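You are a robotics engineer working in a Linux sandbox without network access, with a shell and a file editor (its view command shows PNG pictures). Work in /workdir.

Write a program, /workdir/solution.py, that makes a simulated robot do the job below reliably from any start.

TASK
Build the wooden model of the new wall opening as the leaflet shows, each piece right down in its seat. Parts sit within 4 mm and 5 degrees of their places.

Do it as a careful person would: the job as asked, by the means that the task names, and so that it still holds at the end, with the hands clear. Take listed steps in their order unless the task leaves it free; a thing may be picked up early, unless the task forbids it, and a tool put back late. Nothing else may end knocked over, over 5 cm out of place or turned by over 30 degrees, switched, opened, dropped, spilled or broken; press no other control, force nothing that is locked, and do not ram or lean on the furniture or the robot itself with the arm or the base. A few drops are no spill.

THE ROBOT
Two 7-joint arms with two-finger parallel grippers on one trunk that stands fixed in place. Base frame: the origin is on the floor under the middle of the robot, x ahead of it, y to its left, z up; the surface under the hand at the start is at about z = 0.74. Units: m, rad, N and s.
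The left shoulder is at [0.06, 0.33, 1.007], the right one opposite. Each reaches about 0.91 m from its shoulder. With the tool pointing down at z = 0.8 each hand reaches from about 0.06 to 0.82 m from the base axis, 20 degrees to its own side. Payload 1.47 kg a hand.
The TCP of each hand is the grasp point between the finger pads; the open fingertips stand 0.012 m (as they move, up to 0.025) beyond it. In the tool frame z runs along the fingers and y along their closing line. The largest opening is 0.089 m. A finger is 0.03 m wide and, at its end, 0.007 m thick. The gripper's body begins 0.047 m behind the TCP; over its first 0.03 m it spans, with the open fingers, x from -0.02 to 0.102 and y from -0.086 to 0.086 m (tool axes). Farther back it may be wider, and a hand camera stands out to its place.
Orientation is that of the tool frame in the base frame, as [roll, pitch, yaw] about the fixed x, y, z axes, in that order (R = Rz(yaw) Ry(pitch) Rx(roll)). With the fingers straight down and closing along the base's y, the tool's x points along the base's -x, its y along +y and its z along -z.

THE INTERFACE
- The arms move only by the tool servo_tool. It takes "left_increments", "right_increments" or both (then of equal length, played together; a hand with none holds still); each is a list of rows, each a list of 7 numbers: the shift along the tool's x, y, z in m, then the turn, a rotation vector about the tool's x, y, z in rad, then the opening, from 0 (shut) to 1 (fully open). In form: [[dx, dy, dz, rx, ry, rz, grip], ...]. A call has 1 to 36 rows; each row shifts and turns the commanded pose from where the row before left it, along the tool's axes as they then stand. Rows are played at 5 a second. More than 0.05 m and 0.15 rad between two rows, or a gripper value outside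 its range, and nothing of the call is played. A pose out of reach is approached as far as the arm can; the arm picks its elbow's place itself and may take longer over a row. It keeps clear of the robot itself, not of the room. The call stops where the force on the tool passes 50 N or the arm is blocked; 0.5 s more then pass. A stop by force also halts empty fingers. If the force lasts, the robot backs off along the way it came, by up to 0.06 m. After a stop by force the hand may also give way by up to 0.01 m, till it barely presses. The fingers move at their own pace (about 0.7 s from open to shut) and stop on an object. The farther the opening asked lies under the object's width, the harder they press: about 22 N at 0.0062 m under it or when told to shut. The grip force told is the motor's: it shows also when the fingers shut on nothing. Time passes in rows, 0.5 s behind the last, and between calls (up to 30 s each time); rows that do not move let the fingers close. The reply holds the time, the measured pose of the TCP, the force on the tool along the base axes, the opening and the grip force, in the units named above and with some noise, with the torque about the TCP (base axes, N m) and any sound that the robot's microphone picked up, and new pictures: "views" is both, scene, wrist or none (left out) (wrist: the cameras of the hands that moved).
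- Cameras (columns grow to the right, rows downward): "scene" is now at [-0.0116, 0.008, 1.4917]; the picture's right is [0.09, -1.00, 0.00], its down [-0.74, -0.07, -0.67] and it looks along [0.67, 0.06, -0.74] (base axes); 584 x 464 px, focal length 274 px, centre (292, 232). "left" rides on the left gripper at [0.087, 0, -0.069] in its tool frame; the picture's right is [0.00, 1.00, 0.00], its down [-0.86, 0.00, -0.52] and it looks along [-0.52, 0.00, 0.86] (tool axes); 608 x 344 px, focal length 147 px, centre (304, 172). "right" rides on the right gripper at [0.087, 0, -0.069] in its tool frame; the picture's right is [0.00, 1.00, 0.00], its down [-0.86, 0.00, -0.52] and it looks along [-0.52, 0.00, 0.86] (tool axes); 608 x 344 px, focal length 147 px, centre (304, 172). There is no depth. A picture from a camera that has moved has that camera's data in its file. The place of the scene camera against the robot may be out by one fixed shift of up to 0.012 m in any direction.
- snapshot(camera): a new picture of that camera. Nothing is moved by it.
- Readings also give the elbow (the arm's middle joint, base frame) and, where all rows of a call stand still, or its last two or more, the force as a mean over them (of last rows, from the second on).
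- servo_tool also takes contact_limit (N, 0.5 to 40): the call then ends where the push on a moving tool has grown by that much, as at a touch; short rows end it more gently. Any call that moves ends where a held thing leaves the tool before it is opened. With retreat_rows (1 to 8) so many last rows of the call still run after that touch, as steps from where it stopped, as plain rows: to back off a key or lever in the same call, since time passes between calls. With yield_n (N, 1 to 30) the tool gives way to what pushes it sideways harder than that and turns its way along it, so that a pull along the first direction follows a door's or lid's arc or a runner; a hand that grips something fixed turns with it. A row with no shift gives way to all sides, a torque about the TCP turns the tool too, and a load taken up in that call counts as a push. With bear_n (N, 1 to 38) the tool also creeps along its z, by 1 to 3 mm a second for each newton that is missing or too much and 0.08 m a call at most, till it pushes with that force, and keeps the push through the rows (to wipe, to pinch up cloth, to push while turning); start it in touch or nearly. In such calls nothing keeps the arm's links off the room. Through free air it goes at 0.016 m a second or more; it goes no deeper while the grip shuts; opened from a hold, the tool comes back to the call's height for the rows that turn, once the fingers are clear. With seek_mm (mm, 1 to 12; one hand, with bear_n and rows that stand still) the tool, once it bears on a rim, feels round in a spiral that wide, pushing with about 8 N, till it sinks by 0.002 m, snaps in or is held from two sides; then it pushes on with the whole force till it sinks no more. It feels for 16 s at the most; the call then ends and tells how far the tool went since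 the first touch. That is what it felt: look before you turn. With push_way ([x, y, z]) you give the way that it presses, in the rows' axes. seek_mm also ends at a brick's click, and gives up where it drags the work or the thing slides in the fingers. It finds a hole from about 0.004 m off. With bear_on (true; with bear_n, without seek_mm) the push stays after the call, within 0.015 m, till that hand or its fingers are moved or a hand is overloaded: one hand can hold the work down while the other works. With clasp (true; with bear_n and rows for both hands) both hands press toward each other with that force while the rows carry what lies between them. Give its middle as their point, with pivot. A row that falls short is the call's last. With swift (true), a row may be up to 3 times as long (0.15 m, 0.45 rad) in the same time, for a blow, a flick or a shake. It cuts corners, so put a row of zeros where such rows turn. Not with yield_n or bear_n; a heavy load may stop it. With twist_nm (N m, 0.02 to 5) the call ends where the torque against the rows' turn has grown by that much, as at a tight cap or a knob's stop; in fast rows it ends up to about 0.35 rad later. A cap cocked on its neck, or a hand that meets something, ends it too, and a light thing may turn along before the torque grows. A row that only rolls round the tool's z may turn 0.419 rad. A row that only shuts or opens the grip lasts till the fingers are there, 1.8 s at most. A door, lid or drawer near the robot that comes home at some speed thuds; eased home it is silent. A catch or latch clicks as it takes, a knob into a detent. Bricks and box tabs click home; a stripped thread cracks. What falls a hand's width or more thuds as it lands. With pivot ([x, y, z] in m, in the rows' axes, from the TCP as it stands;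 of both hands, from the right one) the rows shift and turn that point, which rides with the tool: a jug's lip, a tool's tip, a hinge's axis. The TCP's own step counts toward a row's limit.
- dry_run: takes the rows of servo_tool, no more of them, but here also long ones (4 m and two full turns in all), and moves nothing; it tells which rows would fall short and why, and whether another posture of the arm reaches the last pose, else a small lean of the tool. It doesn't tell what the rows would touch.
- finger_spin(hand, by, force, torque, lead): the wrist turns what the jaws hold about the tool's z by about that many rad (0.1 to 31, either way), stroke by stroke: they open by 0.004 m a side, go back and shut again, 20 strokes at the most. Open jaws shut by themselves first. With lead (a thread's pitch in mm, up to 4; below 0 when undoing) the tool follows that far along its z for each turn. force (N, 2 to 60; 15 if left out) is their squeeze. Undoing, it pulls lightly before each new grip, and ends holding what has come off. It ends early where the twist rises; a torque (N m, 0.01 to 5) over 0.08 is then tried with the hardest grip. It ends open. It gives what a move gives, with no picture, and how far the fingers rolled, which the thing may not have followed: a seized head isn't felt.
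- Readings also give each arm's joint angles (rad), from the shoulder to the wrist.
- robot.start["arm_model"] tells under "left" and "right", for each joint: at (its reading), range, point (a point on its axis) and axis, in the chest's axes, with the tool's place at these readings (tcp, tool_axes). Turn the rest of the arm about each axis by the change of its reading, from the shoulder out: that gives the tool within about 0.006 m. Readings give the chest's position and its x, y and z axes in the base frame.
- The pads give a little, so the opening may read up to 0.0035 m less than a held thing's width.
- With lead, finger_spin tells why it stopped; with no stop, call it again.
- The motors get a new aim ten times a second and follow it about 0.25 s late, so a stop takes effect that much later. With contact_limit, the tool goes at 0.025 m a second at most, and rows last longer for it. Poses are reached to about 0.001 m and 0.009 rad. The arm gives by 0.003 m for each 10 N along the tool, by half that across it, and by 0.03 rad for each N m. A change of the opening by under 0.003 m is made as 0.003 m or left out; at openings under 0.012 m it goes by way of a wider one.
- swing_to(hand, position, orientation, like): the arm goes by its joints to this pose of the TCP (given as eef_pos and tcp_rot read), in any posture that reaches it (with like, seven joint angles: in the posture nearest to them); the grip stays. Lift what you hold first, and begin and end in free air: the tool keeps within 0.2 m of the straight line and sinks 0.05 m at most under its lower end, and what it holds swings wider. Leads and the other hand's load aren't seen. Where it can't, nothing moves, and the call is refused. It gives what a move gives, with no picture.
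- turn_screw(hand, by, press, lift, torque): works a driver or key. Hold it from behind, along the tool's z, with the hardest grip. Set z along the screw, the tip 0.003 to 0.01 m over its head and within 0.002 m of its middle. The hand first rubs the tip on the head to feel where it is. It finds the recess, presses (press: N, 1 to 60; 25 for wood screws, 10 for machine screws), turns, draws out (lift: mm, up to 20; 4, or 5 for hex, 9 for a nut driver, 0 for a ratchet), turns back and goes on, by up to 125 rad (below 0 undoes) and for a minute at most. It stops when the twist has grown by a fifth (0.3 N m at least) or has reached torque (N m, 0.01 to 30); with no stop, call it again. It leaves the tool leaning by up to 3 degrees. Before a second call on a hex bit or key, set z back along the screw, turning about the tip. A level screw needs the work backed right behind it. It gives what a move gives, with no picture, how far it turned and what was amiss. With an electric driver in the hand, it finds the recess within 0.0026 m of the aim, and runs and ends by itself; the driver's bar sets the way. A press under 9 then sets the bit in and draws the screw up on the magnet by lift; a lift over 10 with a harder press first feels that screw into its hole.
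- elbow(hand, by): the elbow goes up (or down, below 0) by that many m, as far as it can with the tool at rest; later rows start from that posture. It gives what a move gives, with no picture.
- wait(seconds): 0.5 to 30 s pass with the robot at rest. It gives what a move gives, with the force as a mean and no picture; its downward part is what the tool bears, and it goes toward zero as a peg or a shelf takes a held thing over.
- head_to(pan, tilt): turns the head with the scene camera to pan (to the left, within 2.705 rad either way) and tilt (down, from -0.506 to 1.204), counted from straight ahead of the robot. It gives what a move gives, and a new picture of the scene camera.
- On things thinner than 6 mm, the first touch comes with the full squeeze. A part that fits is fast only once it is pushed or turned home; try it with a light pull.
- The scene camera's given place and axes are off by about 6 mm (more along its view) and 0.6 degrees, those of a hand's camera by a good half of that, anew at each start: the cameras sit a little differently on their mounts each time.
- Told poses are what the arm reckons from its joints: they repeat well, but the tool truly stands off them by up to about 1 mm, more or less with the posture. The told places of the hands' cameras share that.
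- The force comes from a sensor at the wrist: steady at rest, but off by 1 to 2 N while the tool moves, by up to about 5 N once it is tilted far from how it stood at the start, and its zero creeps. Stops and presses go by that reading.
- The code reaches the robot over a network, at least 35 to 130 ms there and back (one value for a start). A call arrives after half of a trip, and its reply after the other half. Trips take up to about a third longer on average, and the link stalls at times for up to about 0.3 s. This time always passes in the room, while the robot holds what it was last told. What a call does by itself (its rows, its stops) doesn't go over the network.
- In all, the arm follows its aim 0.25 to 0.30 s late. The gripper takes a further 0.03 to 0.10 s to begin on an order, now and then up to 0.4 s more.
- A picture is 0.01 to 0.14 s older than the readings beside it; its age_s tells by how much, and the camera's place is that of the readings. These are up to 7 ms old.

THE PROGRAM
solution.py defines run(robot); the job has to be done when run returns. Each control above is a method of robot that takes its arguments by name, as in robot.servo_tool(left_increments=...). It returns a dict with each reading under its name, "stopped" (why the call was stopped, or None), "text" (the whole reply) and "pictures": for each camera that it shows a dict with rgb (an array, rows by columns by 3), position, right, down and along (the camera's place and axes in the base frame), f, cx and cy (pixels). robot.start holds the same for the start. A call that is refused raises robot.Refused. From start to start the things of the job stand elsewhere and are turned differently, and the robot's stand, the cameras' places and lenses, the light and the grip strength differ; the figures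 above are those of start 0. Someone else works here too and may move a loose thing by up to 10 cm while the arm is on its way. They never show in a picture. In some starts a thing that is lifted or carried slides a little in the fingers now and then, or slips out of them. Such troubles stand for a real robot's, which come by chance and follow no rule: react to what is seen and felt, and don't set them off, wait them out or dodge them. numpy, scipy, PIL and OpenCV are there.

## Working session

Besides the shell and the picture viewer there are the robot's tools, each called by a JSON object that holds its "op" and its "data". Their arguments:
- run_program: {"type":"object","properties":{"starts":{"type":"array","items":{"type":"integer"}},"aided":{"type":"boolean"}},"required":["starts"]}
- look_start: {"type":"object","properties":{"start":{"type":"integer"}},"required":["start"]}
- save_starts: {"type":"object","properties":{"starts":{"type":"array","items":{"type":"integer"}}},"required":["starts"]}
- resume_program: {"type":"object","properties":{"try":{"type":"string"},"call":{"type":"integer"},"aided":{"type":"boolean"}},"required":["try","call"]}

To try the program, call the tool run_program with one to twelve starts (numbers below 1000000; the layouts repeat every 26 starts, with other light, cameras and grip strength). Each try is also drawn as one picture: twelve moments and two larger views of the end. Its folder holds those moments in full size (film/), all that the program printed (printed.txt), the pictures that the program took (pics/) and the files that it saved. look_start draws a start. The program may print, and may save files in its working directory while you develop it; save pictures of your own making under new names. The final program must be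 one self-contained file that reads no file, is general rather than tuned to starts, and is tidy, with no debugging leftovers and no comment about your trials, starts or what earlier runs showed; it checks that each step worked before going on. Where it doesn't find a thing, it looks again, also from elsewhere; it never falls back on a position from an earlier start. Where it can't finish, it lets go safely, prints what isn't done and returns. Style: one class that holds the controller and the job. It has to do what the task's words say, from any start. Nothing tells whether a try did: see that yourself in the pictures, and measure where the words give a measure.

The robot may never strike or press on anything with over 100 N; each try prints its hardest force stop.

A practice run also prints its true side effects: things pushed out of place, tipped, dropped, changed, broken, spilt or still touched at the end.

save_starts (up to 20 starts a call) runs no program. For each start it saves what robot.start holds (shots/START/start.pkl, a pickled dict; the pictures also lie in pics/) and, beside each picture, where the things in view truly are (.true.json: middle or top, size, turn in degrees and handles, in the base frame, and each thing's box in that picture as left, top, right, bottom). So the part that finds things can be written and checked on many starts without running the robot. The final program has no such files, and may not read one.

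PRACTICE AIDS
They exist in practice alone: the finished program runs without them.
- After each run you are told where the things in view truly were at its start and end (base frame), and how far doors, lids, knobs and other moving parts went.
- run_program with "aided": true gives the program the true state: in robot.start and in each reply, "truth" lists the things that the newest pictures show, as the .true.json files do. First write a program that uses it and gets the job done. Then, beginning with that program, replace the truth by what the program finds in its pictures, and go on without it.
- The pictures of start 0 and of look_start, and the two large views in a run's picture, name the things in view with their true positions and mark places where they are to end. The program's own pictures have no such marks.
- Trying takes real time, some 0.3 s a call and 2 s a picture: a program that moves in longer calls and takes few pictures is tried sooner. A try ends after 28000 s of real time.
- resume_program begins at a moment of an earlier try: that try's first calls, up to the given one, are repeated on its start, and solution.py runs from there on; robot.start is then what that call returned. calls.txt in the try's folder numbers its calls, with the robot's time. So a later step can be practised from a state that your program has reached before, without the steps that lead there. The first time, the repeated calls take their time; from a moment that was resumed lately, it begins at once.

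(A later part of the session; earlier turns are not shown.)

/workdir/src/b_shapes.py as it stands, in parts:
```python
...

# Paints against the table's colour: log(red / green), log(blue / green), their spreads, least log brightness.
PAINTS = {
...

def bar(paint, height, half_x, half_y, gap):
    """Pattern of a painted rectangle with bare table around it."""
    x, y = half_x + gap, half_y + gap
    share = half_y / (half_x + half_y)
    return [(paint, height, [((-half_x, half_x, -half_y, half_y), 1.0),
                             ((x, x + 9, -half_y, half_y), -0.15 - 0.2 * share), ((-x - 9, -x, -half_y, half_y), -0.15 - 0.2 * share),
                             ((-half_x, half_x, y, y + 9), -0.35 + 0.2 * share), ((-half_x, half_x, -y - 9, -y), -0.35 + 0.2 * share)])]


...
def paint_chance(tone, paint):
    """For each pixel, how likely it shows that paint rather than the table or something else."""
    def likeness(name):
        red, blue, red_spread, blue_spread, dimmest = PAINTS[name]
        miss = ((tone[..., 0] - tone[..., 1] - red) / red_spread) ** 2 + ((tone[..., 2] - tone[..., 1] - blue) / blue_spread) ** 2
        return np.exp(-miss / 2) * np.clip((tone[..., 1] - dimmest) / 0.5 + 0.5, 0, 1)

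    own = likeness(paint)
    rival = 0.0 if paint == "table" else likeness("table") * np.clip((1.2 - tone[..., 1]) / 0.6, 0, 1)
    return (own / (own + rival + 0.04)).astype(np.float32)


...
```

```bash
cd /workdir && cat src/f_job.py dev.py build.sh off.py data.py show.py t4.py t5.py
```

```text
    # ---- finding things

    def lookouts(self, hand):
        """Tool poses high over the bench; their differing headings also show how the camera sits on the hand."""
        side = SIDE[hand]
        return [tool_pose((x, y * side, z), heading * side, tilt) for x, y, z, heading, tilt in
                ((0.42, 0.27, 1.10, 0.0, 0.54), (0.74, 0.18, 1.10, -0.25, 0.6), (0.56, 0.04, 1.09, -1.9, 0.3), (0.50, 0.14, 1.09, 1.35, 0.3))]

    def view_from(self, hand, tool):
        self.use(hand)
        self.travel(hand, tool)
        return self.look(hand)

    def survey(self):
        for hand in HANDS:
            self.move(hand, raised(self.aim[hand], max(0.0, 1.12 - self.aim[hand][2, 3])))
        views = [self.view_from(hand, tool) for hand in HANDS for tool in self.lookouts(hand)]
        self.take_stock(views)

    def take_stock(self, views):
        self.base = self.discover(views, "base", least=0.35)
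        self.fit(views, [self.base], ON_TABLE, (4, 3, 2), calibrate=True)
        self.rack = self.discover(views, "rack")
        for kind in ("leaflet", "plate", "header") + ("joist",) * len(NOTCHES):
            self.discover(views, kind)
        support = self.fit(views, self.of_kind("base", "rack", "plate", "header", "joist"), ON_TABLE, (2, 2, 1.5, 1.5), calibrate=True)
        bare = self.plan_view(views, "table", 0.0, np.arange(*BENCH[:2], 0.01), np.arange(*BENCH[2:], 0.01), unseen=1.0)
        self.bare = cv2.erode(cv2.blur(bare, (3, 3)), np.ones((7, 7)))
        self.note("survey", support, self.mount)

    def find_again(self, thing, views):
        """Searches for a thing on the table in the pictures at hand, then from higher up, then from all round."""
        if views and self.search(views, thing, near=True, least=0.7):
            return
        hand = views[0].hand
        views = []
        above = self.within_reach(hand, tool_pose(thing.local[:3, 3], self.bearing(hand, thing.local[:3, 3]), 0.45), 1.09)
        for hand, tool in [(hand, above)] + [(each, tool) for each in (hand, HANDS[1 - HANDS.index(hand)]) for tool in self.lookouts(each)[:3]]:
            views.append(self.view_from(hand, tool))
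            if self.search(views, thing, near=True) or self.search(views, thing):
                return
        raise Trouble("the %s can't be found" % thing.kind)

    def confirm(self, view, thing):
        """Refines the place of a thing on the table. If it is no longer there, finds it and gives False."""
        before = thing.local
        quality = self.settle([view], thing)
        self.note("confirm", thing.kind, quality, (thing.local - before)[:2, 3] * 1000, round(wrap(yaw_of(thing.local) - yaw_of(before)) * 1000))
        if quality > 0.62:
            return True
        thing.local = before
        self.find_again(thing, [view])
        return False

    def refine_seated(self, view, piece):
        """Fits a piece that stands in another, within the play that it has there."""
        leeway = np.array([5e-4, 5e-4, 3e-4, 0.01, 0.01, 0.02] if piece.kind in STUDS else [0.002, 0.002, 0.001, 0.01, 0.005, 0.01])
        before = piece.local
        support = self.fit([view], [piece], leeway)
        change = inverse(before) @ piece.local
        self.note("refine", piece.kind, support, (change[:3, 3] * 1000).round(1), (rotvec(change[:3, :3]) * 1000).round(0))
        return support

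    # ---- handling

    def take(self, plan):
        """Picks a piece up. Gives False if it was not where the plan had it."""
        hand, piece, spec = plan.hand, plan.piece, GRIPS[plan.piece.kind]
        self.use(hand)
        self.opening[hand] = spec.width + PICK_GAP
        hover = raised(self.pick_pose(piece, plan.grip, plan.roll), 0.05)
        view = self.view_from(hand, hover)
        if not self.confirm(view, piece.parent or piece):
            return False
        if piece.parent:
            self.refine_seated(view, piece)
        target = self.pick_pose(piece, plan.grip, plan.roll)
        target = self.aim[hand] @ inverse(self.tool(hand)) @ target if not piece.parent else target
        if self.move(hand, raised(target, 0.045), raised(target, 0.002), step=0.005, contact_limit=6):
            raise Trouble("the fingers met something")
        self.steer(hand, self.pick_pose(piece, plan.grip, plan.roll), np.array([(0.0, 0.0, 0.01)]), 0.0008 if piece.parent else 0.002)
        self.set_fingers(hand, 0.0)
        self.note("shut", self.state[hand + "_opening"] * 1000, self.force(hand))
        if abs(self.state[hand + "_opening"] - spec.width) > 0.004:
            raise Trouble("the fingers missed the %s" % piece.kind)
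        self.clasp(hand, piece)
        stopped = self.move(hand, raised(self.aim[hand], 0.035), step=0.005, contact_limit=8)
        if stopped:
            raise Trouble("the %s did not come up: %s" % (piece.kind, stopped))
        return True

    def clasp(self, hand, piece):
        """The pads square a piece and centre it between them."""
        local = inverse(self.tool(hand)) @ self.frame(piece)
        across = local[:3, GRIPS[piece.kind].across]
        axis = np.cross(across, (0.0, math.copysign(1.0, across[1]), 0.0))
        size = max(np.linalg.norm(axis), 1e-9)
        pads = pose((0.0, 0.0, 0.012))
        local = pads @ pose(matrix=rotation(axis / size * math.asin(min(1.0, size)))) @ inverse(pads) @ local
        local[1, 3] = 0.0
        piece.parent, piece.local = hand, local

    def check_grip(self, view, piece):
        leeway = np.array([0.001, 0.001, 0.001, 0.004, 0.004, 0.004])
        across = GRIPS[piece.kind].across
        leeway[across], leeway[3 + across] = 0.0003, 0.015
        before = piece.local
        support = self.fit([view], [piece], leeway, pivot=inverse(piece.local)[:3, 3])
        change = inverse(before) @ piece.local
        self.note("grip", round(support, 2), (change[:3, 3] * 1000).round(1), (rotvec(change[:3, :3]) * 1000).round(0))
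        return support

    def key_points(self, piece):
        """The points of a piece that meet its seat first."""
        if piece.kind in STUDS:
            return np.zeros((1, 3))
        end = np.eye(3)[1 - GRIPS[piece.kind].across] * piece.shape.high
        return np.array([end, -end])

    def lower(self, hand, piece, goal, depth):
        """Lowers a held piece till it touches, slowly where it enters and where it lands; gives the height left."""
        height = self.frame(piece)[2, 3] - goal[2, 3]
        levels = [height]
        while levels[-1] > -0.002:
            levels.append(levels[-1] - (0.004 if 0.006 < levels[-1] < depth - 0.006 else 0.00125))
        stopped = self.move(hand, *[raised(self.aim[hand], level - height) for level in levels[1:]], contact_limit=3.5)
        height = self.frame(piece)[2, 3] - goal[2, 3]
        self.note("down", round(height * 1000, 1), self.force(hand), stopped)
        return height

    def release(self, hand, piece, parent):
        frame = self.frame(piece)
        self.set_fingers(hand, GRIPS[piece.kind].width + PLACE_GAP)
        self.attach(piece, parent, frame)
        self.move(hand, raised(self.aim[hand], 0.05), step=0.015)

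    def stow(self, piece, keep_clear=()):
        while True:
            plan = self.plan_stowing(piece, keep_clear)
            self.note("stow", piece.kind, plan.hand, plan.cost, math.acos(-plan.grip[2, 2]), plan.roll, plan.grip[:3, 3], plan.goal[:2, 3])
            if self.take(plan):
                break
        self.check_grip(self.view_from(plan.hand, raised(plan.goal, 0.025) @ inverse(piece.local)), piece)
        self.move(plan.hand, raised(plan.goal, 0.005) @ inverse(piece.local), step=0.005, contact_limit=3.5)
        self.lower(plan.hand, piece, plan.goal, 0.0)
        self.release(plan.hand, piece, None)
        piece.local = flat_pose(*piece.local[:2, 3], 0.0, yaw_of(piece.local))
        self.confirm(self.look(plan.hand), piece)

    def pull(self, stand):
        """Slides the model over the table by its wall, bearing part of its weight so that it doesn't tip."""
        plan = self.plan_pull(stand)
        hand = plan.hand
        self.note("pull", hand, plan.cost, plan.grip[:3, 3], plan.roll, plan.stroke)
        self.use(hand)
        self.opening[hand] = 0.06
        if not self.confirm(self.view_from(hand, raised(self.frame(self.base) @ plan.grip, 0.065)), self.base):
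            return
        if self.move(hand, self.frame(self.base) @ plan.grip, step=0.005, contact_limit=6):
            raise Trouble("the fingers met the wall")
        unloaded, start = self.force(hand)[2], self.tool(hand)
        self.set_fingers(hand, 0.0)
        count = math.ceil(np.linalg.norm(plan.stroke) / 0.035)
        for shift in [np.zeros(3)] * 3 + [plan.stroke / count] * count:
            lift = np.clip(((4.0 if plan.roll else 9.5) - unloaded + self.force(hand)[2]) / 2000, -0.003, 0.003)
            stopped = self.move(hand, shifted(self.aim[hand], shift + (0.0, 0.0, lift)), step=0.006)
            self.note("  drag", self.force(hand), self.state[hand + "_torque"], self.state[hand + "_opening"] * 1000, (self.tool(hand) - start)[:3, 3] * 1000)
            if stopped or np.linalg.norm(self.force(hand)[:2]) > 16:
                break
        self.base.local = shifted(self.base.local, (self.tool(hand) - start)[:3, 3] * (1, 1, 0))
        self.move(hand, raised(self.aim[hand], start[2, 3] - self.tool(hand)[2, 3]), step=0.002)
        self.set_fingers(hand, 0.06)
        self.move(hand, raised(self.aim[hand], 0.065), step=0.015)
        self.confirm(self.look(hand), self.base)

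    def prepare(self):
        for _ in range(8):
            choice = self.choose_stand()
            if choice.stand is None:
                break
            for piece in choice.cleared:
                self.stow(piece, self.sweep(choice.stand)[::3] + self.sweep(choice.stand)[-1:])
            self.pull(choice.stand)
        for piece in self.rehearse(self.base.local)[1]:
            self.stow(piece)

    def aim_frame(self, view, seat):
        """Where a piece is to go, given how the pieces that it meets really stand."""
        frame = self.seat_frame(seat)
        placed = {kind: [each.piece for each in self.seats if each.kind == kind and each.piece] for kind in GRIPS}
        bearers = {"short": placed["header"], "joist": placed["plate"], "header": placed["long"], "plate": placed["long"]}.get(seat.kind, [])
        shifts = []
        for piece in bearers:
            nominal = piece.local
            support = self.refine_seated(view, piece)
            point = piece.shape.high * (0, 0, 1) if piece.kind == "long" else apply(inverse(self.frame(self.base) @ nominal), frame[:3, 3])
            shifts += [apply(piece.local, point) - apply(nominal, point)] * (support > 0.45)
            piece.local = nominal
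        shift = np.mean(shifts, axis=0) * (1, 1, 0) * (0.5 if seat.kind == "joist" else 1.0) if shifts else np.zeros(3)
        return frame @ pose(shift)

    def insert(self, hand, piece, seat, flip):
        depth = GRIPS[piece.kind].depth
        for offset in ((0, 0), (0, 0), (0, 1.5), (0, -1.5), (1.5, 0), (-1.5, 0)):
            view = self.view_from(hand, raised(self.seat_frame(seat) @ flip, depth + 0.018) @ inverse(piece.local))
            self.check_grip(view, piece)
            if not self.confirm(view, self.base):
                continue
            goal = self.aim_frame(view, seat) @ pose(np.r_[offset, 0] * MM) @ flip
            entry = raised(goal, depth + 0.003) @ inverse(piece.local)
            self.move(hand, self.aim[hand] @ inverse(self.tool(hand)) @ entry, step=0.008)
            self.steer(hand, entry, apply(piece.local, self.key_points(piece)))
            height = self.lower(hand, piece, goal, depth)
            if height < 0.003:
                break
            self.move(hand, raised(self.aim[hand], depth + 0.012 - height), step=0.005)
        else:
            raise Trouble("the %s won't go into its seat" % piece.kind)
        self.release(hand, piece, self.base)
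        piece.local, piece.seat, seat.piece = seat.local @ flip, seat, piece
        view = self.look(hand)
        self.confirm(view, self.base)
        self.refine_seated(view, piece)
        piece.local = seat.local @ flip

    def install(self, seat):
        while True:
            plan = self.plan_for(seat)
            if plan.cost == math.inf:
                raise Trouble("no %s within reach" % seat.kind)
            if plan.goal is None:
                self.stow(plan.piece)
                continue
            self.note("plan", seat.kind, plan.hand, plan.cost, math.acos(-plan.grip[2, 2]), plan.grip[:3, 3])
            flip = inverse(self.seat_frame(seat)) @ plan.goal
            if self.take(plan):
                return self.insert(plan.hand, plan.piece, seat, flip)

    def build(self):
        self.survey()
        self.prepare()
        for seat in self.seats:
            self.install(seat)
        for hand in HANDS:
            self.park(hand)


def run(robot):
    Builder(robot).build()


# ---------------- development only ----------------
import pickle,time,sys,traceback,os
np.set_printoptions(precision=3,suppress=True,linewidth=200)
KIND={'model floor and wall':'base','long model stud':'long','model jack stud':'jack','short model stud':'short','model header':'header','model top plate':'plate','model joist':'joist'}
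class Dev(Builder):
    n=0;shots=0
    def note(self,*w):
        LOG.write('%4d %6.1f '%(self.n,self.state['time_s'])+' '.join(('%.2f'%x if isinstance(x,float) else str(x)) for x in w)+'\n');LOG.flush()
    def call(self,control,**a):
        self.n+=1;r=Builder.call(self,control,**a)
        if r['stopped']: self.note('STOP',r['stopped'][:150])
        return r
    def look(self,hand):
        v=Builder.look(self,hand);self.shots+=1
        me={k:x for k,x in vars(self).items() if k not in('robot','views','recent')};me['state']={k:x for k,x in self.state.items() if k not in('pictures','text')}
        pic=self.state['pictures'][hand]
        pickle.dump((me,hand,dict(pic)),open('look%04d.pkl'%self.n,'wb'))
        for t in self.state.get('truth') or []:
            k=KIND.get(t['name']);c=np.array(t['centre'])
            L=[(np.linalg.norm(apply(self.frame(u),(u.shape.low+u.shape.high)/2)-c),u.number,u) for u in self.of_kind(k)]
            if L:
                d,_,u=min(L)
                if d>.0028 or u.parent in HANDS or t['tilt']>1: self.note('   truth',k,u.number,'held' if u.parent in HANDS else '',((c-apply(self.frame(u),(u.shape.low+u.shape.high)/2))*1000).round(1),'tilt',t['tilt'],'dyaw %.1f'%((t['yaw']-math.degrees(yaw_of(self.frame(u)))+90)%180-90))
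        return v
    def survey(self):
        Builder.survey(self);E=[]
        for t in self.state.get('truth') or []:
            L=[np.array(t['centre'])[:2]-self.frame(u)[:2,3] for u in self.of_kind(KIND.get(t['name']))]
            if L: E.append(min(L,key=np.linalg.norm))
        if E: self.note('calibration',np.mean(E,0)*1000,np.std(E,0)*1000)
    def verdict(self):
        T=[]
        for tilt in (0.85,):
            for t in self.call('head_to',pan=0.0,tilt=tilt).get('truth') or []: T.append(t)
        B=[t for t in T if 'floor' in t['name']]
        if not B: return
        M=self.frame(self.base);out=[]
        for s in self.seats:
            c=apply(M@s.local,(SHAPES[s.kind].low+SHAPES[s.kind].high)/2)
            L=[(np.linalg.norm(t['centre']-c),i) for i,t in enumerate(T) if KIND.get(t['name'])==s.kind]
            out.append('%.0f/%d'%(min(L)[0]*1000,T[min(L)[1]]['tilt']) if L else '?')
        print('seat errors',*out)
def run(robot):
    global LOG
    LOG=open('log.txt','w');b=Dev(robot);t0=time.time()
    try: b.build()
    except Exception as e:
        LOG.write(traceback.format_exc());print('EXC',repr(e),traceback.format_exc().splitlines()[-3].strip()[:80])
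    try: b.verdict()
    except Exception as e: print(repr(e))
    print('real %.0f s, cpu %.0f, looks %d'%(time.time()-t0,time.process_time(),b.shots))
#!/bin/sh
cd /workdir
if [ "$1" = final ]; then cat src/*.py | python strip.py > solution.py; else cat src/*.py dev.py $1 > solution.py; fi
python -c "import ast;ast.parse(open('/workdir/solution.py').read())"
import glob,numpy as np,cv2,pickle,math,sys,time
from types import SimpleNamespace as NS
from data import *
src=''.join(open(f).read() for f in sorted(glob.glob('/workdir/src/*.py')))
exec(compile(src,'SRC','exec'),globals())
open('/workdir/v/src.py','w').write(src)
np.set_printoptions(precision=2,suppress=True,linewidth=170)
KIND={'model floor and wall':'base','long model stud':'long','model jack stud':'jack','short model stud':'short','model header':'header','model top plate':'plate','model joist':'joist'}
def builder(i):
    return Builder(NS(start=pickle.load(open(f'/workdir/shots/{i%26}/start.pkl','rb'))))
def views(b,S):
    V=[]
    for v in S:
        if v['cam']!='scene': b.state.update(v['state']);V.append(b.view_of(v['cam'],v['pic']))
    return V
def seed(b,T):
    st=[t for t in T if 'stud' in t['name']]
    for t in T:
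        if t['name'] in KIND and t not in st: b.add(KIND[t['name']],flat_pose(*t['centre'][:2],0,math.radians(t['yaw'])))
    j=[t for t in st if 'jack' in t['name']];c=np.mean([t['centre'] for t in j],0)
    r=b.add('rack',flat_pose(c[0],c[1],0,math.radians(j[0]['yaw'])))
    for k,x,y in RACK_SLOTS: b.add(k,pose((x*MM,y*MM,RACK_DEPTH)),r)
def draw(b,v,s=2,things=None):
    im=cv2.resize((np.clip(v.image,0,1)**(1/2.2)*255).astype(np.uint8),None,fx=s,fy=s,interpolation=cv2.INTER_CUBIC)
    for t in things or b.things:
        P=apply(b.frame(t),t.shape.points);P=P[b.visible(v,P)]
        for u in b.project(v,P)[0]: cv2.circle(im,tuple(int(x) for x in np.round((u+.5)*s-.5)),1 if s>2 else 0,(0,255,255),-1)
    return im
import glob,pickle,numpy as np
def survey(i):
    p=[q for q in glob.glob(f'/workdir/runs/*_start{i}/survey.pkl') if q.split('/')[-2][:3] in('008','009','010')][0]
    return pickle.load(open(p,'rb'))
def truths(S):
    out=[]
    for v in S:
        for t in v['state'].get('truth',[]):
            if not any(t['name']==u['name'] and np.linalg.norm(np.subtract(t['centre'],u['centre']))<.008 for u in out): out.append(t)
    return out
def grid(ims,cols,out='/workdir/v/a.png'):
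    from PIL import Image
    h=max(i.shape[0] for i in ims);w=max(i.shape[1] for i in ims);W=np.zeros((h*((len(ims)+cols-1)//cols),w*min(cols,len(ims)),3),np.uint8)
    for k,i in enumerate(ims): W[k//cols*h:k//cols*h+i.shape[0],k%cols*w:k%cols*w+i.shape[1]]=i
    Image.fromarray(W).save(out)
from off import *
def load(f):
    me,hand,pic=pickle.load(open(f,'rb'));b=Builder.__new__(Builder);vars(b).update(me);b.note=lambda *w:print(*w)
    return b,b.view_of(hand,pic)
if __name__=='__main__':
    d=glob.glob('/workdir/runs/'+sys.argv[1]+'*')[0];ims=[]
    for n in sys.argv[2:]:
        b,v=load(f'{d}/look{int(n):04d}.pkl');im=draw(b,v,2)[:620,308:908].copy();cv2.putText(im,n,(3,20),0,.7,(255,255,0),2);ims.append(im)
    grid(ims,3)
from off import *
import os
for i in map(int,sys.argv[1:]):
    b=builder(i);S=survey(i);V=views(b,S);t0=time.time();f=f'v/stock{i}.pkl'
    if not os.path.exists(f):
        b.take_stock(V);pickle.dump({k:v for k,v in vars(b).items() if k!='robot'},open(f,'wb'))
    vars(b).update(pickle.load(open(f,'rb')));t1=time.time();N=[];b.note=lambda *w:N.append(w)
    o=f'{i} n{len(b.things)} base {b.base.local[:2,3]} {math.degrees(yaw_of(b.base.local)):.0f}'
    def stow(p,kc=()):
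        pl=b.plan_stowing(p,kc);b.attach(p,None,pl.goal);return f' [{p.kind} {pl.hand[0]} c{pl.cost:.1f} r{pl.roll} ->{pl.goal[:2,3]}]'
    try:
        for k in range(8):
            N.clear();c=b.choose_stand();o+=' | here %.0f'%N[0][1]
            if c.stand is None: break
            o+=f' goal {c.stand[:2,3]} {c.cost:.0f}'
            for p in c.cleared: o+=stow(p,b.sweep(c.stand)[::3]+b.sweep(c.stand)[-1:])
            pl=b.plan_pull(c.stand);o+=f' pull {pl.hand[0]} a{pl.grip[0,3]:.2f} r{pl.roll} {np.linalg.norm(pl.stroke):.2f}';b.base.local=shifted(b.base.local,pl.stroke)
        for p in b.rehearse(b.base.local)[1]: o+=stow(p)
        o+=' final %.1f'%b.rehearse(b.base.local)[0]
    except Trouble as e: o+=' TROUBLE '+str(e)
    print(o,'%.0f+%.0fs'%(t1-t0,time.time()-t1),flush=True)
from off import *
for i in map(int,sys.argv[1:]):
    b=builder(i);S=survey(i);V=views(b,S);b.note=lambda *w:print(*w[:4],end='; ') if w[0]=='search' and w[2]<.72 else None
    print('\n',i);b.take_stock(V)
    if len(b.things)<21: grid([draw(b,v,1) for v in V],2,f'v/s{i}.png')
```

View /workdir/start0/pics/000_scene.png

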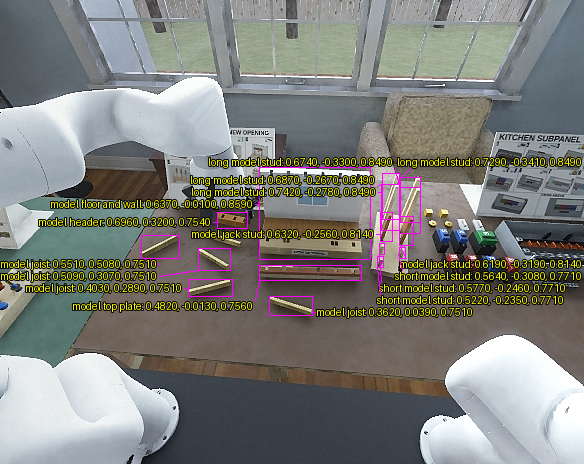

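```bash
cd /workdir && ls runs | tail -8; ls runs/012*; cat t1.py
```

```text
010_start20
010_start21
010_start22
010_start23
010_start24
010_start25
011_start4
012_start0
calls.txt
film
film.png
log.txt
look0006.pkl
look0009.pkl
look0012.pkl
look0015.pkl
look0019.pkl
look0022.pkl
look0025.pkl
look0028.pkl
look0031.pkl
look0040.pkl
look0053.pkl
look0056.pkl
look0063.pkl
look0073.pkl
look0076.pkl
look0083.pkl
look0094.pkl
look0097.pkl
look0104.pkl
look0115.pkl
look0119.pkl
look0126.pkl
look0139.pkl
look0143.pkl
look0152.pkl
look0165.pkl
look0168.pkl
look0175.pkl
look0184.pkl
look0187.pkl
look0197.pkl
look0209.pkl
look0212.pkl
look0220.pkl
look0229.pkl
look0232.pkl
look0239.pkl
look0251.pkl
look0255.pkl
pics
printed.txt
solution.py
from off import *
stats={}
for i in range(26):
    b=builder(i);S=survey(i);V=views(b,S);seed(b,truths(S));F=[t for t in b.things if t.parent is None]
    q=b.fit(V,F,ON_TABLE*.1,(6,5,4,3,3,2,2,1.5),calibrate=True);print(i,round(q,2),end='; ')
    for v in V:
        b.chance(v,'table')
        for t in b.things:
            P=apply(b.frame(t),t.shape.spots);k=b.visible(v,P)
            if k.any():
                c=sample(v.tone.astype(np.float32),b.project(v,P[k])[0][None])[0]
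                for p in set(t.shape.paints[k]): stats.setdefault(t.kind+p,[]).append(c[t.shape.paints[k]==p])
print()
for k,c in stats.items():
    c=np.concatenate(c);f=np.c_[c[:,0]-c[:,1],c[:,2]-c[:,1],c[:,1]];o=''
    for lo in np.arange(-1.5,2.6,.75):
        g=f[(f[:,2]>lo)&(f[:,2]<lo+.75)]
        if len(g)>.03*len(f): o+=' | l%.1f %d%% a%.2f~%.2f b%.2f~%.2f'%(lo+.37,100*len(g)/len(f),np.median(g[:,0]),np.subtract(*np.percentile(g[:,0],(84,16)))/2,np.median(g[:,1]),np.subtract(*np.percentile(g[:,1],(84,16)))/2)
    print(k,o)
```

```bash
cd /workdir && export OMP_NUM_THREADS=1 OPENBLAS_NUM_THREADS=1 && python - <<'E'
import re
s=open('src/b_shapes.py').read()
a=s.index('# Paints against');b=s.index('def bar(')
s=s[:a]+'''# Paints against the table's colour, as logarithms: red / green and blue / green, how these two change with
# the brightness, their spreads, and the least brightness.
PAINTS = {
    "table": ((0.0, 0.0), (0.0, 0.0), (0.07, 0.09), -2.0),
    "white": ((-0.38, 0.34), (0.0, 0.0), (0.11, 0.12), 0.5),
    "wood": ((-0.10, -0.25), (-0.07, 0.11), (0.08, 0.14), 0.0),
    "yellow": ((-0.10, -0.56), (-0.06, 0.12), (0.08, 0.16), -0.4),
    "floor": ((0.29, -0.75), (0.0, 0.0), (0.11, 0.19), -0.8),
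    "orange": ((0.41, -0.9), (-0.1, 0.0), (0.14, 0.28), -1.0),
    "red": ((0.38, -0.28), (0.0, 0.0), (0.15, 0.15), -0.7),
}


'''+s[b:]
old=s[s.index('        red, blue, red_spread'):s.index('    own = likeness(paint)')]
s=s.replace(old,'''        hue, drift, spreads, dimmest = PAINTS[name]
        brightness = tone[..., 1:2]
        miss = (((tone[..., ::2] - brightness - hue - brightness * drift) / spreads) ** 2).sum(-1)
        return np.exp(-miss / 2) * np.clip((tone[..., 1] - dimmest) / 0.5 + 0.5, 0, 1)

''')
open('src/b_shapes.py','w').write(s)
E
(python t5.py 0 1 2 3 4 5 6 7 8 9 10 11 12 > v/o1.txt 2>&1 & python t5.py 13 14 15 16 17 18 19 20 21 22 23 24 25 > v/o2.txt 2>&1; wait); cat v/o1.txt v/o2.txt | tr '\n' ' ' | sed 's/search//g'
```

```text
  0  base 0.581882958308962 [ 0.64 -0.01];   1  base 0.5616342092688474 [ 0.7  -0.06];   2   3  base 0.5029504979183776 [ 0.62 -0.1 ];   4   5  base 0.5032689888445274 [ 0.63 -0.1 ];   6  base 0.5720556105222764 [ 0.76 -0.08];   7  base 0.6432221044714634 [ 0.77 -0.06];   8  base 0.5527069463458153 [ 0.62 -0.09];   9   10  base 0.5811748136306097 [0.79 0.03];  leaflet 0.637472222017358 [0.74 0.44];   11  base 0.4434240171751653 [ 0.74 -0.08];   12  base 0.48602821204445124 [ 0.62 -0.07];   13  base 0.6797510495309705 [ 0.65 -0.08];   14  base 0.6894443760089427 [ 0.71 -0.08];   15  base 0.47271895250929097 [ 0.73 -0.  ];   16  base 0.6151335532670577 [0.61 0.05];   17  base 0.5541521196334966 [ 0.62 -0.03];   18  base 0.5021533763275134 [ 0.6  -0.09];   19  joist 0.7078661049508098 [0.52 0.39];   20  base 0.44783821374135746 [ 0.63 -0.06];  plate 0.6691492700287741 [ 0.5  -0.06];   21  base 0.6096208784011437 [ 0.74 -0.14];   22  base 0.4414053818272714 [ 0.66 -0.11];   23  base 0.5476095149836304 [ 0.75 -0.09];   24  base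 0.6710212259811672 [0.77 0.01];   25  base 0.5247307500203507 [ 0.61 -0.03];  joist 0.712052675130805 [0.63 0.44]; 
```

```bash
cd /workdir && export OMP_NUM_THREADS=1 OPENBLAS_NUM_THREADS=1 && rm -f v/stock*.pkl && (python t4.py 0 1 2 3 4 5 6 7 8 9 10 11 12 > v/o1.txt 2>&1 & python t4.py 13 14 15 16 17 18 19 20 21 22 23 24 25 > v/o2.txt 2>&1; wait); cat v/o1.txt v/o2.txt
```

```text
0 n21 base [ 0.64 -0.01] -90 | here 46 final 45.7 13+18s
1 n21 base [ 0.7  -0.07] -88 | here 11 [joist l c0.1 r0.0 ->[0.47 0.2 ]] final 9.1 12+2s
2 n21 base [ 0.66 -0.1 ] -90 | here 50 goal [ 0.49 -0.11] 18 [plate r c0.1 r0.0 ->[ 0.27 -0.08]] pull r a0.00 r0.0 0.17 | here 10 [joist l c2.5 r-0.24 ->[ 0.35 -0.  ]] final 5.2 12+18s
3 n21 base [ 0.62 -0.1 ] 84 | here 49 goal [ 0.42 -0.14] 21 [plate l c0.1 r0.0 ->[0.47 0.44]] pull r a0.00 r0.0 0.20 | here 14 [header r c3.5 r-0.5 ->[ 0.43 -0.48]] final 7.9 12+10s
4 n21 base [ 0.85 -0.12] 38 | here 529 goal [ 0.49 -0.11] 19 [plate r c0.1 r0.0 ->[ 0.39 -0.48]] [joist r c0.1 r0.0 ->[0.31 0.04]] pull r a-0.04 r0.0 0.36 | here 10 [plate r c0.1 r0.0 ->[ 0.31 -0.48]] final 6.9 12+8s
5 n21 base [ 0.63 -0.1 ] -92 | here 86 goal [0.49 0.  ] 21 [plate r c0.3 r0.0 ->[ 0.39 -0.48]] [joist l c0.0 r0.0 ->[0.47 0.48]] pull r a0.00 r0.0 0.17 | here 11 [joist r c3.5 r-0.36 ->[ 0.27 -0.16]] final 5.0 12+20s
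6 n21 base [ 0.77 -0.07] 51 | here 227 goal [ 0.49 -0.11] 15 [plate r c0.2 r0.0 ->[ 0.39 -0.48]] pull r a0.00 r0.0 0.28 | here 6 final 6.3 12+4s
7 n21 base [ 0.77 -0.06] 23 | here 372 goal [ 0.45 -0.07] 18 [plate r c0.8 r0.0 ->[ 0.39 -0.48]] [joist l c0.1 r0.0 ->[0.27 0.12]] pull r a-0.04 r0.0 0.32 | here 6 final 6.5 12+6s
8 n21 base [ 0.62 -0.09] -89 | here 16 TROUBLE the joist is out of reach 12+9s
9 n21 base [ 0.62 -0.07] -85 | here 13 [joist r c4.4 r-0.36 ->[ 0.47 -0.16]] final 6.8 12+7s
10 n21 base [0.79 0.03] 85 | here 445 goal [0.52 0.  ] 23 [plate r c0.5 r0.0 ->[ 0.27 -0.08]] [joist r c0.4 r0.0 ->[ 0.43 -0.48]] [joist r c0.1 r0.0 ->[ 0.35 -0.  ]] pull r a-0.04 r0.0 0.27 | here 9 final 8.6 12+7s
11 n21 base [ 0.74 -0.08] -92 | here 16 [joist l c0.0 r0.0 ->[0.47 0.48]] [joist l c0.1 r0.0 ->[0.27 0.08]] final 13.8 12+7s
12 n21 base [ 0.62 -0.07] -90 | here 47 goal [ 0.52 -0.11] 15 [plate l c1.3 r0.12 ->[ 0.27 -0.08]] pull r a0.00 r0.0 0.10 | here 8 final 7.5 12+8s
13 n21 base [ 0.65 -0.08] -92 | here 49 goal [ 0.52 -0.07] 18 [plate r c0.1 r0.0 ->[ 0.31 -0.04]] pull r a-0.00 r0.0 0.13 | here 11 [header l c2.5 r-0.12 ->[0.39 0.04]] final 5.5 13+7s
14 n21 base [ 0.71 -0.08] -85 | here 16 goal [ 0.66 -0.07] 15 pull r a0.04 r0.45 0.04 | here 11 [joist l c0.1 r0.0 ->[0.27 0.04]] final 8.5 12+4s
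15 n21 base [ 0.73 -0.01] 5 | here 327 goal [ 0.49 -0.07] 14 [plate r c0.3 r0.0 ->[ 0.35 -0.48]] pull l a-0.00 r0.0 0.25 | here 6 final 5.7 12+5s
16 n21 base [0.62 0.05] -90 | here 11 [joist r c4.2 r0.12 ->[0.27 0.08]] final 5.1 12+4s
17 n21 base [ 0.62 -0.03] -84 | here 46 goal [ 0.49 -0.07] 21 [plate l c0.1 r0.0 ->[ 0.27 -0.16]] [joist l c0.2 r0.0 ->[0.27 0.16]] pull l a-0.03 r0.0 0.13 | here 11 [joist l c3.1 r0.36 ->[0.43 0.48]] final 6.1 12+19s
18 n21 base [ 0.6  -0.09] -87 | here 51 [plate l c3.1 r0.0 ->[ 0.31 -0.04]] final 45.5 12+21s
19 n21 base [ 0.75 -0.02] -96 | here 23 goal [0.59 0.  ] 13 [plate l c0.1 r0.0 ->[ 0.31 -0.04]] pull r a0.04 r0.45 0.07 | here 10 final 9.6 12+5s
20 n21 base [ 0.63 -0.06] -94 | here 46 goal [ 0.42 -0.14] 19 [plate l c1.1 r0.0 ->[0.39 0.4 ]] [joist r c0.2 r0.0 ->[ 0.43 -0.48]] pull r a0.00 r0.0 0.23 | here 8 final 8.0 12+14s
21 n21 base [ 0.74 -0.14] -88 | here 14 [header l c0.9 r0.0 ->[0.31 0.04]] [joist l c0.0 r0.0 ->[0.51 0.4 ]] final 10.3 12+3s
22 n21 base [ 0.66 -0.12] 174 | here 131 goal [ 0.49 -0.11] 19 [plate r c0.1 r0.0 ->[0.27 0.2 ]] pull r a0.00 r0.0 0.17 | here 12 [joist l c1.9 r0.24 ->[0.43 0.12]] final 6.8 12+13s
23 n21 base [ 0.75 -0.09] -38 | here 59 goal [ 0.63 -0.07] 19 [plate r c0.1 r0.0 ->[ 0.27 -0.08]] pull l a-0.03 r0.0 0.12 | here 12 [joist l c0.0 r0.0 ->[0.47 0.48]] [joist l c0.1 r0.0 ->[ 0.43 -0.16]] final 11.9 12+8s
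24 n21 base [0.77 0.01] -179 | here 367 goal [0.42 0.  ] 15 [plate r c0.2 r0.0 ->[ 0.39 -0.48]] pull r a0.00 r0.0 0.35 | here 6 final 6.3 12+6s
25 n21 base [ 0.61 -0.04] -94 | here 46 goal [ 0.45 -0.07] 22 [plate l c0.0 r0.0 ->[ 0.27 -0.12]] [joist l c0.1 r0.0 ->[0.43 0.48]] pull r a-0.00 r0.0 0.16 | here 12 [joist l c3.9 r0.5 ->[0.51 0.16]] final 5.5 12+24s
```

```bash
cd /workdir && ./build.sh
```

```text
(no output)
```

{"op": "run_program", "data": {"starts": [6,16], "aided": true}}

```text
start 6: the program ran to its end; ended at 391 s after 189 calls; force stops 0; side effects: fm stud0 is still touched; picture: runs/013_start6/film.png
truly, at the start (base frame, m): model floor and wall middle [0.765, -0.074, 0.859], turned 50.0 degrees; long model stud middle [0.732, -0.394, 0.849], turned -84.0 degrees; long model stud middle [0.725, -0.331, 0.849], turned -84.0 degrees; long model stud middle [0.676, -0.4, 0.849], turned -84.0 degrees; long model stud middle [0.669, -0.336, 0.849], turned -84.0 degrees; model jack stud middle [0.62, -0.406, 0.814], turned -84.0 degrees; model jack stud middle [0.614, -0.342, 0.814], turned -84.0 degrees; short model stud middle [0.565, -0.412, 0.771], turned -84.0 degrees; short model stud middle [0.558, -0.348, 0.771], turned -84.0 degrees; short model stud middle [0.502, -0.354, 0.771], turned -84.0 degrees; model header middle [0.724, 0.218, 0.754], turned -89.0 degrees; model top plate middle [0.428, -0.071, 0.756], turned 122.0 degrees; model joist middle [0.503, 0.134, 0.751], turned 89.0 degrees; model joist middle [0.462, 0.276, 0.751], turned 92.0 degrees; model joist middle [0.667, 0.344, 0.751], turned 80.0 degrees; model joist middle [0.436, 0.325, 0.751], turned 91.0 degrees
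truly, at the end (base frame, m): model floor and wall middle [0.498, -0.098, 0.859], turned 51.0 degrees; long model stud middle [0.502, -0.056, 1.137], turned -129.0 degrees; long model stud middle [0.592, -0.062, 0.849], turned -129.0 degrees; long model stud middle [0.676, -0.4, 0.849], turned -84.0 degrees; long model stud middle [0.48, -0.198, 0.849], turned -129.0 degrees; short model stud middle [0.505, -0.167, 0.927], turned -129.0 degrees; short model stud middle [0.566, -0.092, 0.927], turned -129.0 degrees; short model stud middle [0.535, -0.13, 0.927], turned -129.0 degrees; model header middle [0.535, -0.129, 0.898], turned -129.0 degrees; model top plate middle [0.309, 0.12, 0.756], turned 90.0 degrees; model joist middle [0.503, 0.134, 0.751], turned 89.0 degrees; model joist middle [0.462, 0.276, 0.751], turned 92.0 degrees; model joist middle [0.667, 0.344, 0.751], turned 80.0 degrees; model joist middle [0.436, 0.325, 0.751], turned 91.0 degrees; model joist middle [0.538, 0.411, 0.751], turned -90.0 degrees; model joist middle [0.621, 0.245, 0.751], turned -109.0 degrees
EXC Trouble('the right hand was stopped on its way: the arm fell short') File "solution.py", line 740, in travel
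seat errors 1/0 1/0 0/0 1/0 2/0 2/0 1/0 1/0 57/0 57/0 396/0 414/0 374/0 338/0 307/0 283/0 268/0
real 351 s, cpu 26, looks 40

start 16: the program ran to its end; ended at 75 s after 21 calls; force stops 0; side effects: none; picture: runs/013_start16/film.png
truly, at the start (base frame, m): model floor and wall middle [0.616, 0.046, 0.859], turned -90.0 degrees; long model stud middle [0.791, -0.339, 0.849], turned -104.0 degrees; long model stud middle [0.807, -0.277, 0.849], turned -104.0 degrees; long model stud middle [0.737, -0.325, 0.849], turned -104.0 degrees; long model stud middle [0.752, -0.263, 0.849], turned -104.0 degrees; model jack stud middle [0.682, -0.312, 0.814], turned -104.0 degrees; model jack stud middle [0.698, -0.25, 0.814], turned -104.0 degrees; short model stud middle [0.628, -0.298, 0.771], turned -104.0 degrees; short model stud middle [0.644, -0.236, 0.771], turned -104.0 degrees; short model stud middle [0.589, -0.223, 0.771], turned -104.0 degrees; model header middle [0.687, 0.383, 0.754], turned -95.0 degrees; model top plate middle [0.435, -0.106, 0.756], turned -74.0 degrees; model joist middle [0.525, 0.26, 0.751], turned -92.0 degrees; model joist middle [0.799, 0.009, 0.751], turned -9.0 degrees; model joist middle [0.599, 0.353, 0.751], turned 164.0 degrees; model joist middle [0.464, 0.344, 0.751], turned 67.0 degrees
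truly, at the end (base frame, m): model floor and wall middle [0.616, 0.046, 0.859], turned -90.0 degrees; long model stud middle [0.791, -0.339, 0.849], turned -104.0 degrees; long model stud middle [0.807, -0.277, 0.849], turned -104.0 degrees; long model stud middle [0.737, -0.325, 0.849], turned -104.0 degrees; long model stud middle [0.752, -0.263, 0.849], turned -104.0 degrees; model jack stud middle [0.682, -0.312, 0.814], turned -104.0 degrees; model jack stud middle [0.698, -0.25, 0.814], turned -104.0 degrees; short model stud middle [0.628, -0.298, 0.771], turned -104.0 degrees; short model stud middle [0.644, -0.236, 0.771], turned -104.0 degrees; short model stud middle [0.589, -0.223, 0.771], turned -104.0 degrees; model header middle [0.687, 0.383, 0.754], turned -95.0 degrees; model top plate middle [0.435, -0.106, 0.756], turned -74.0 degrees; model joist middle [0.525, 0.26, 0.751], turned -92.0 degrees; model joist middle [0.599, 0.353, 0.751], turned 164.0 degrees; model joist middle [0.464, 0.344, 0.751], turned 67.0 degrees; model joist middle [0.435, 0.175, 0.751], turned -98.0 degrees
EXC Trouble('no free way for the right hand') File "solution.py", line 737, in travel
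seat errors 257/0 394/0 289/0 439/0 386/0 272/0 312/0 354/0 247/0 491/0 287/0 255/0 277/0 307/0 330/0 358/0 393/0
real 63 s, cpu 22, looks 8
```

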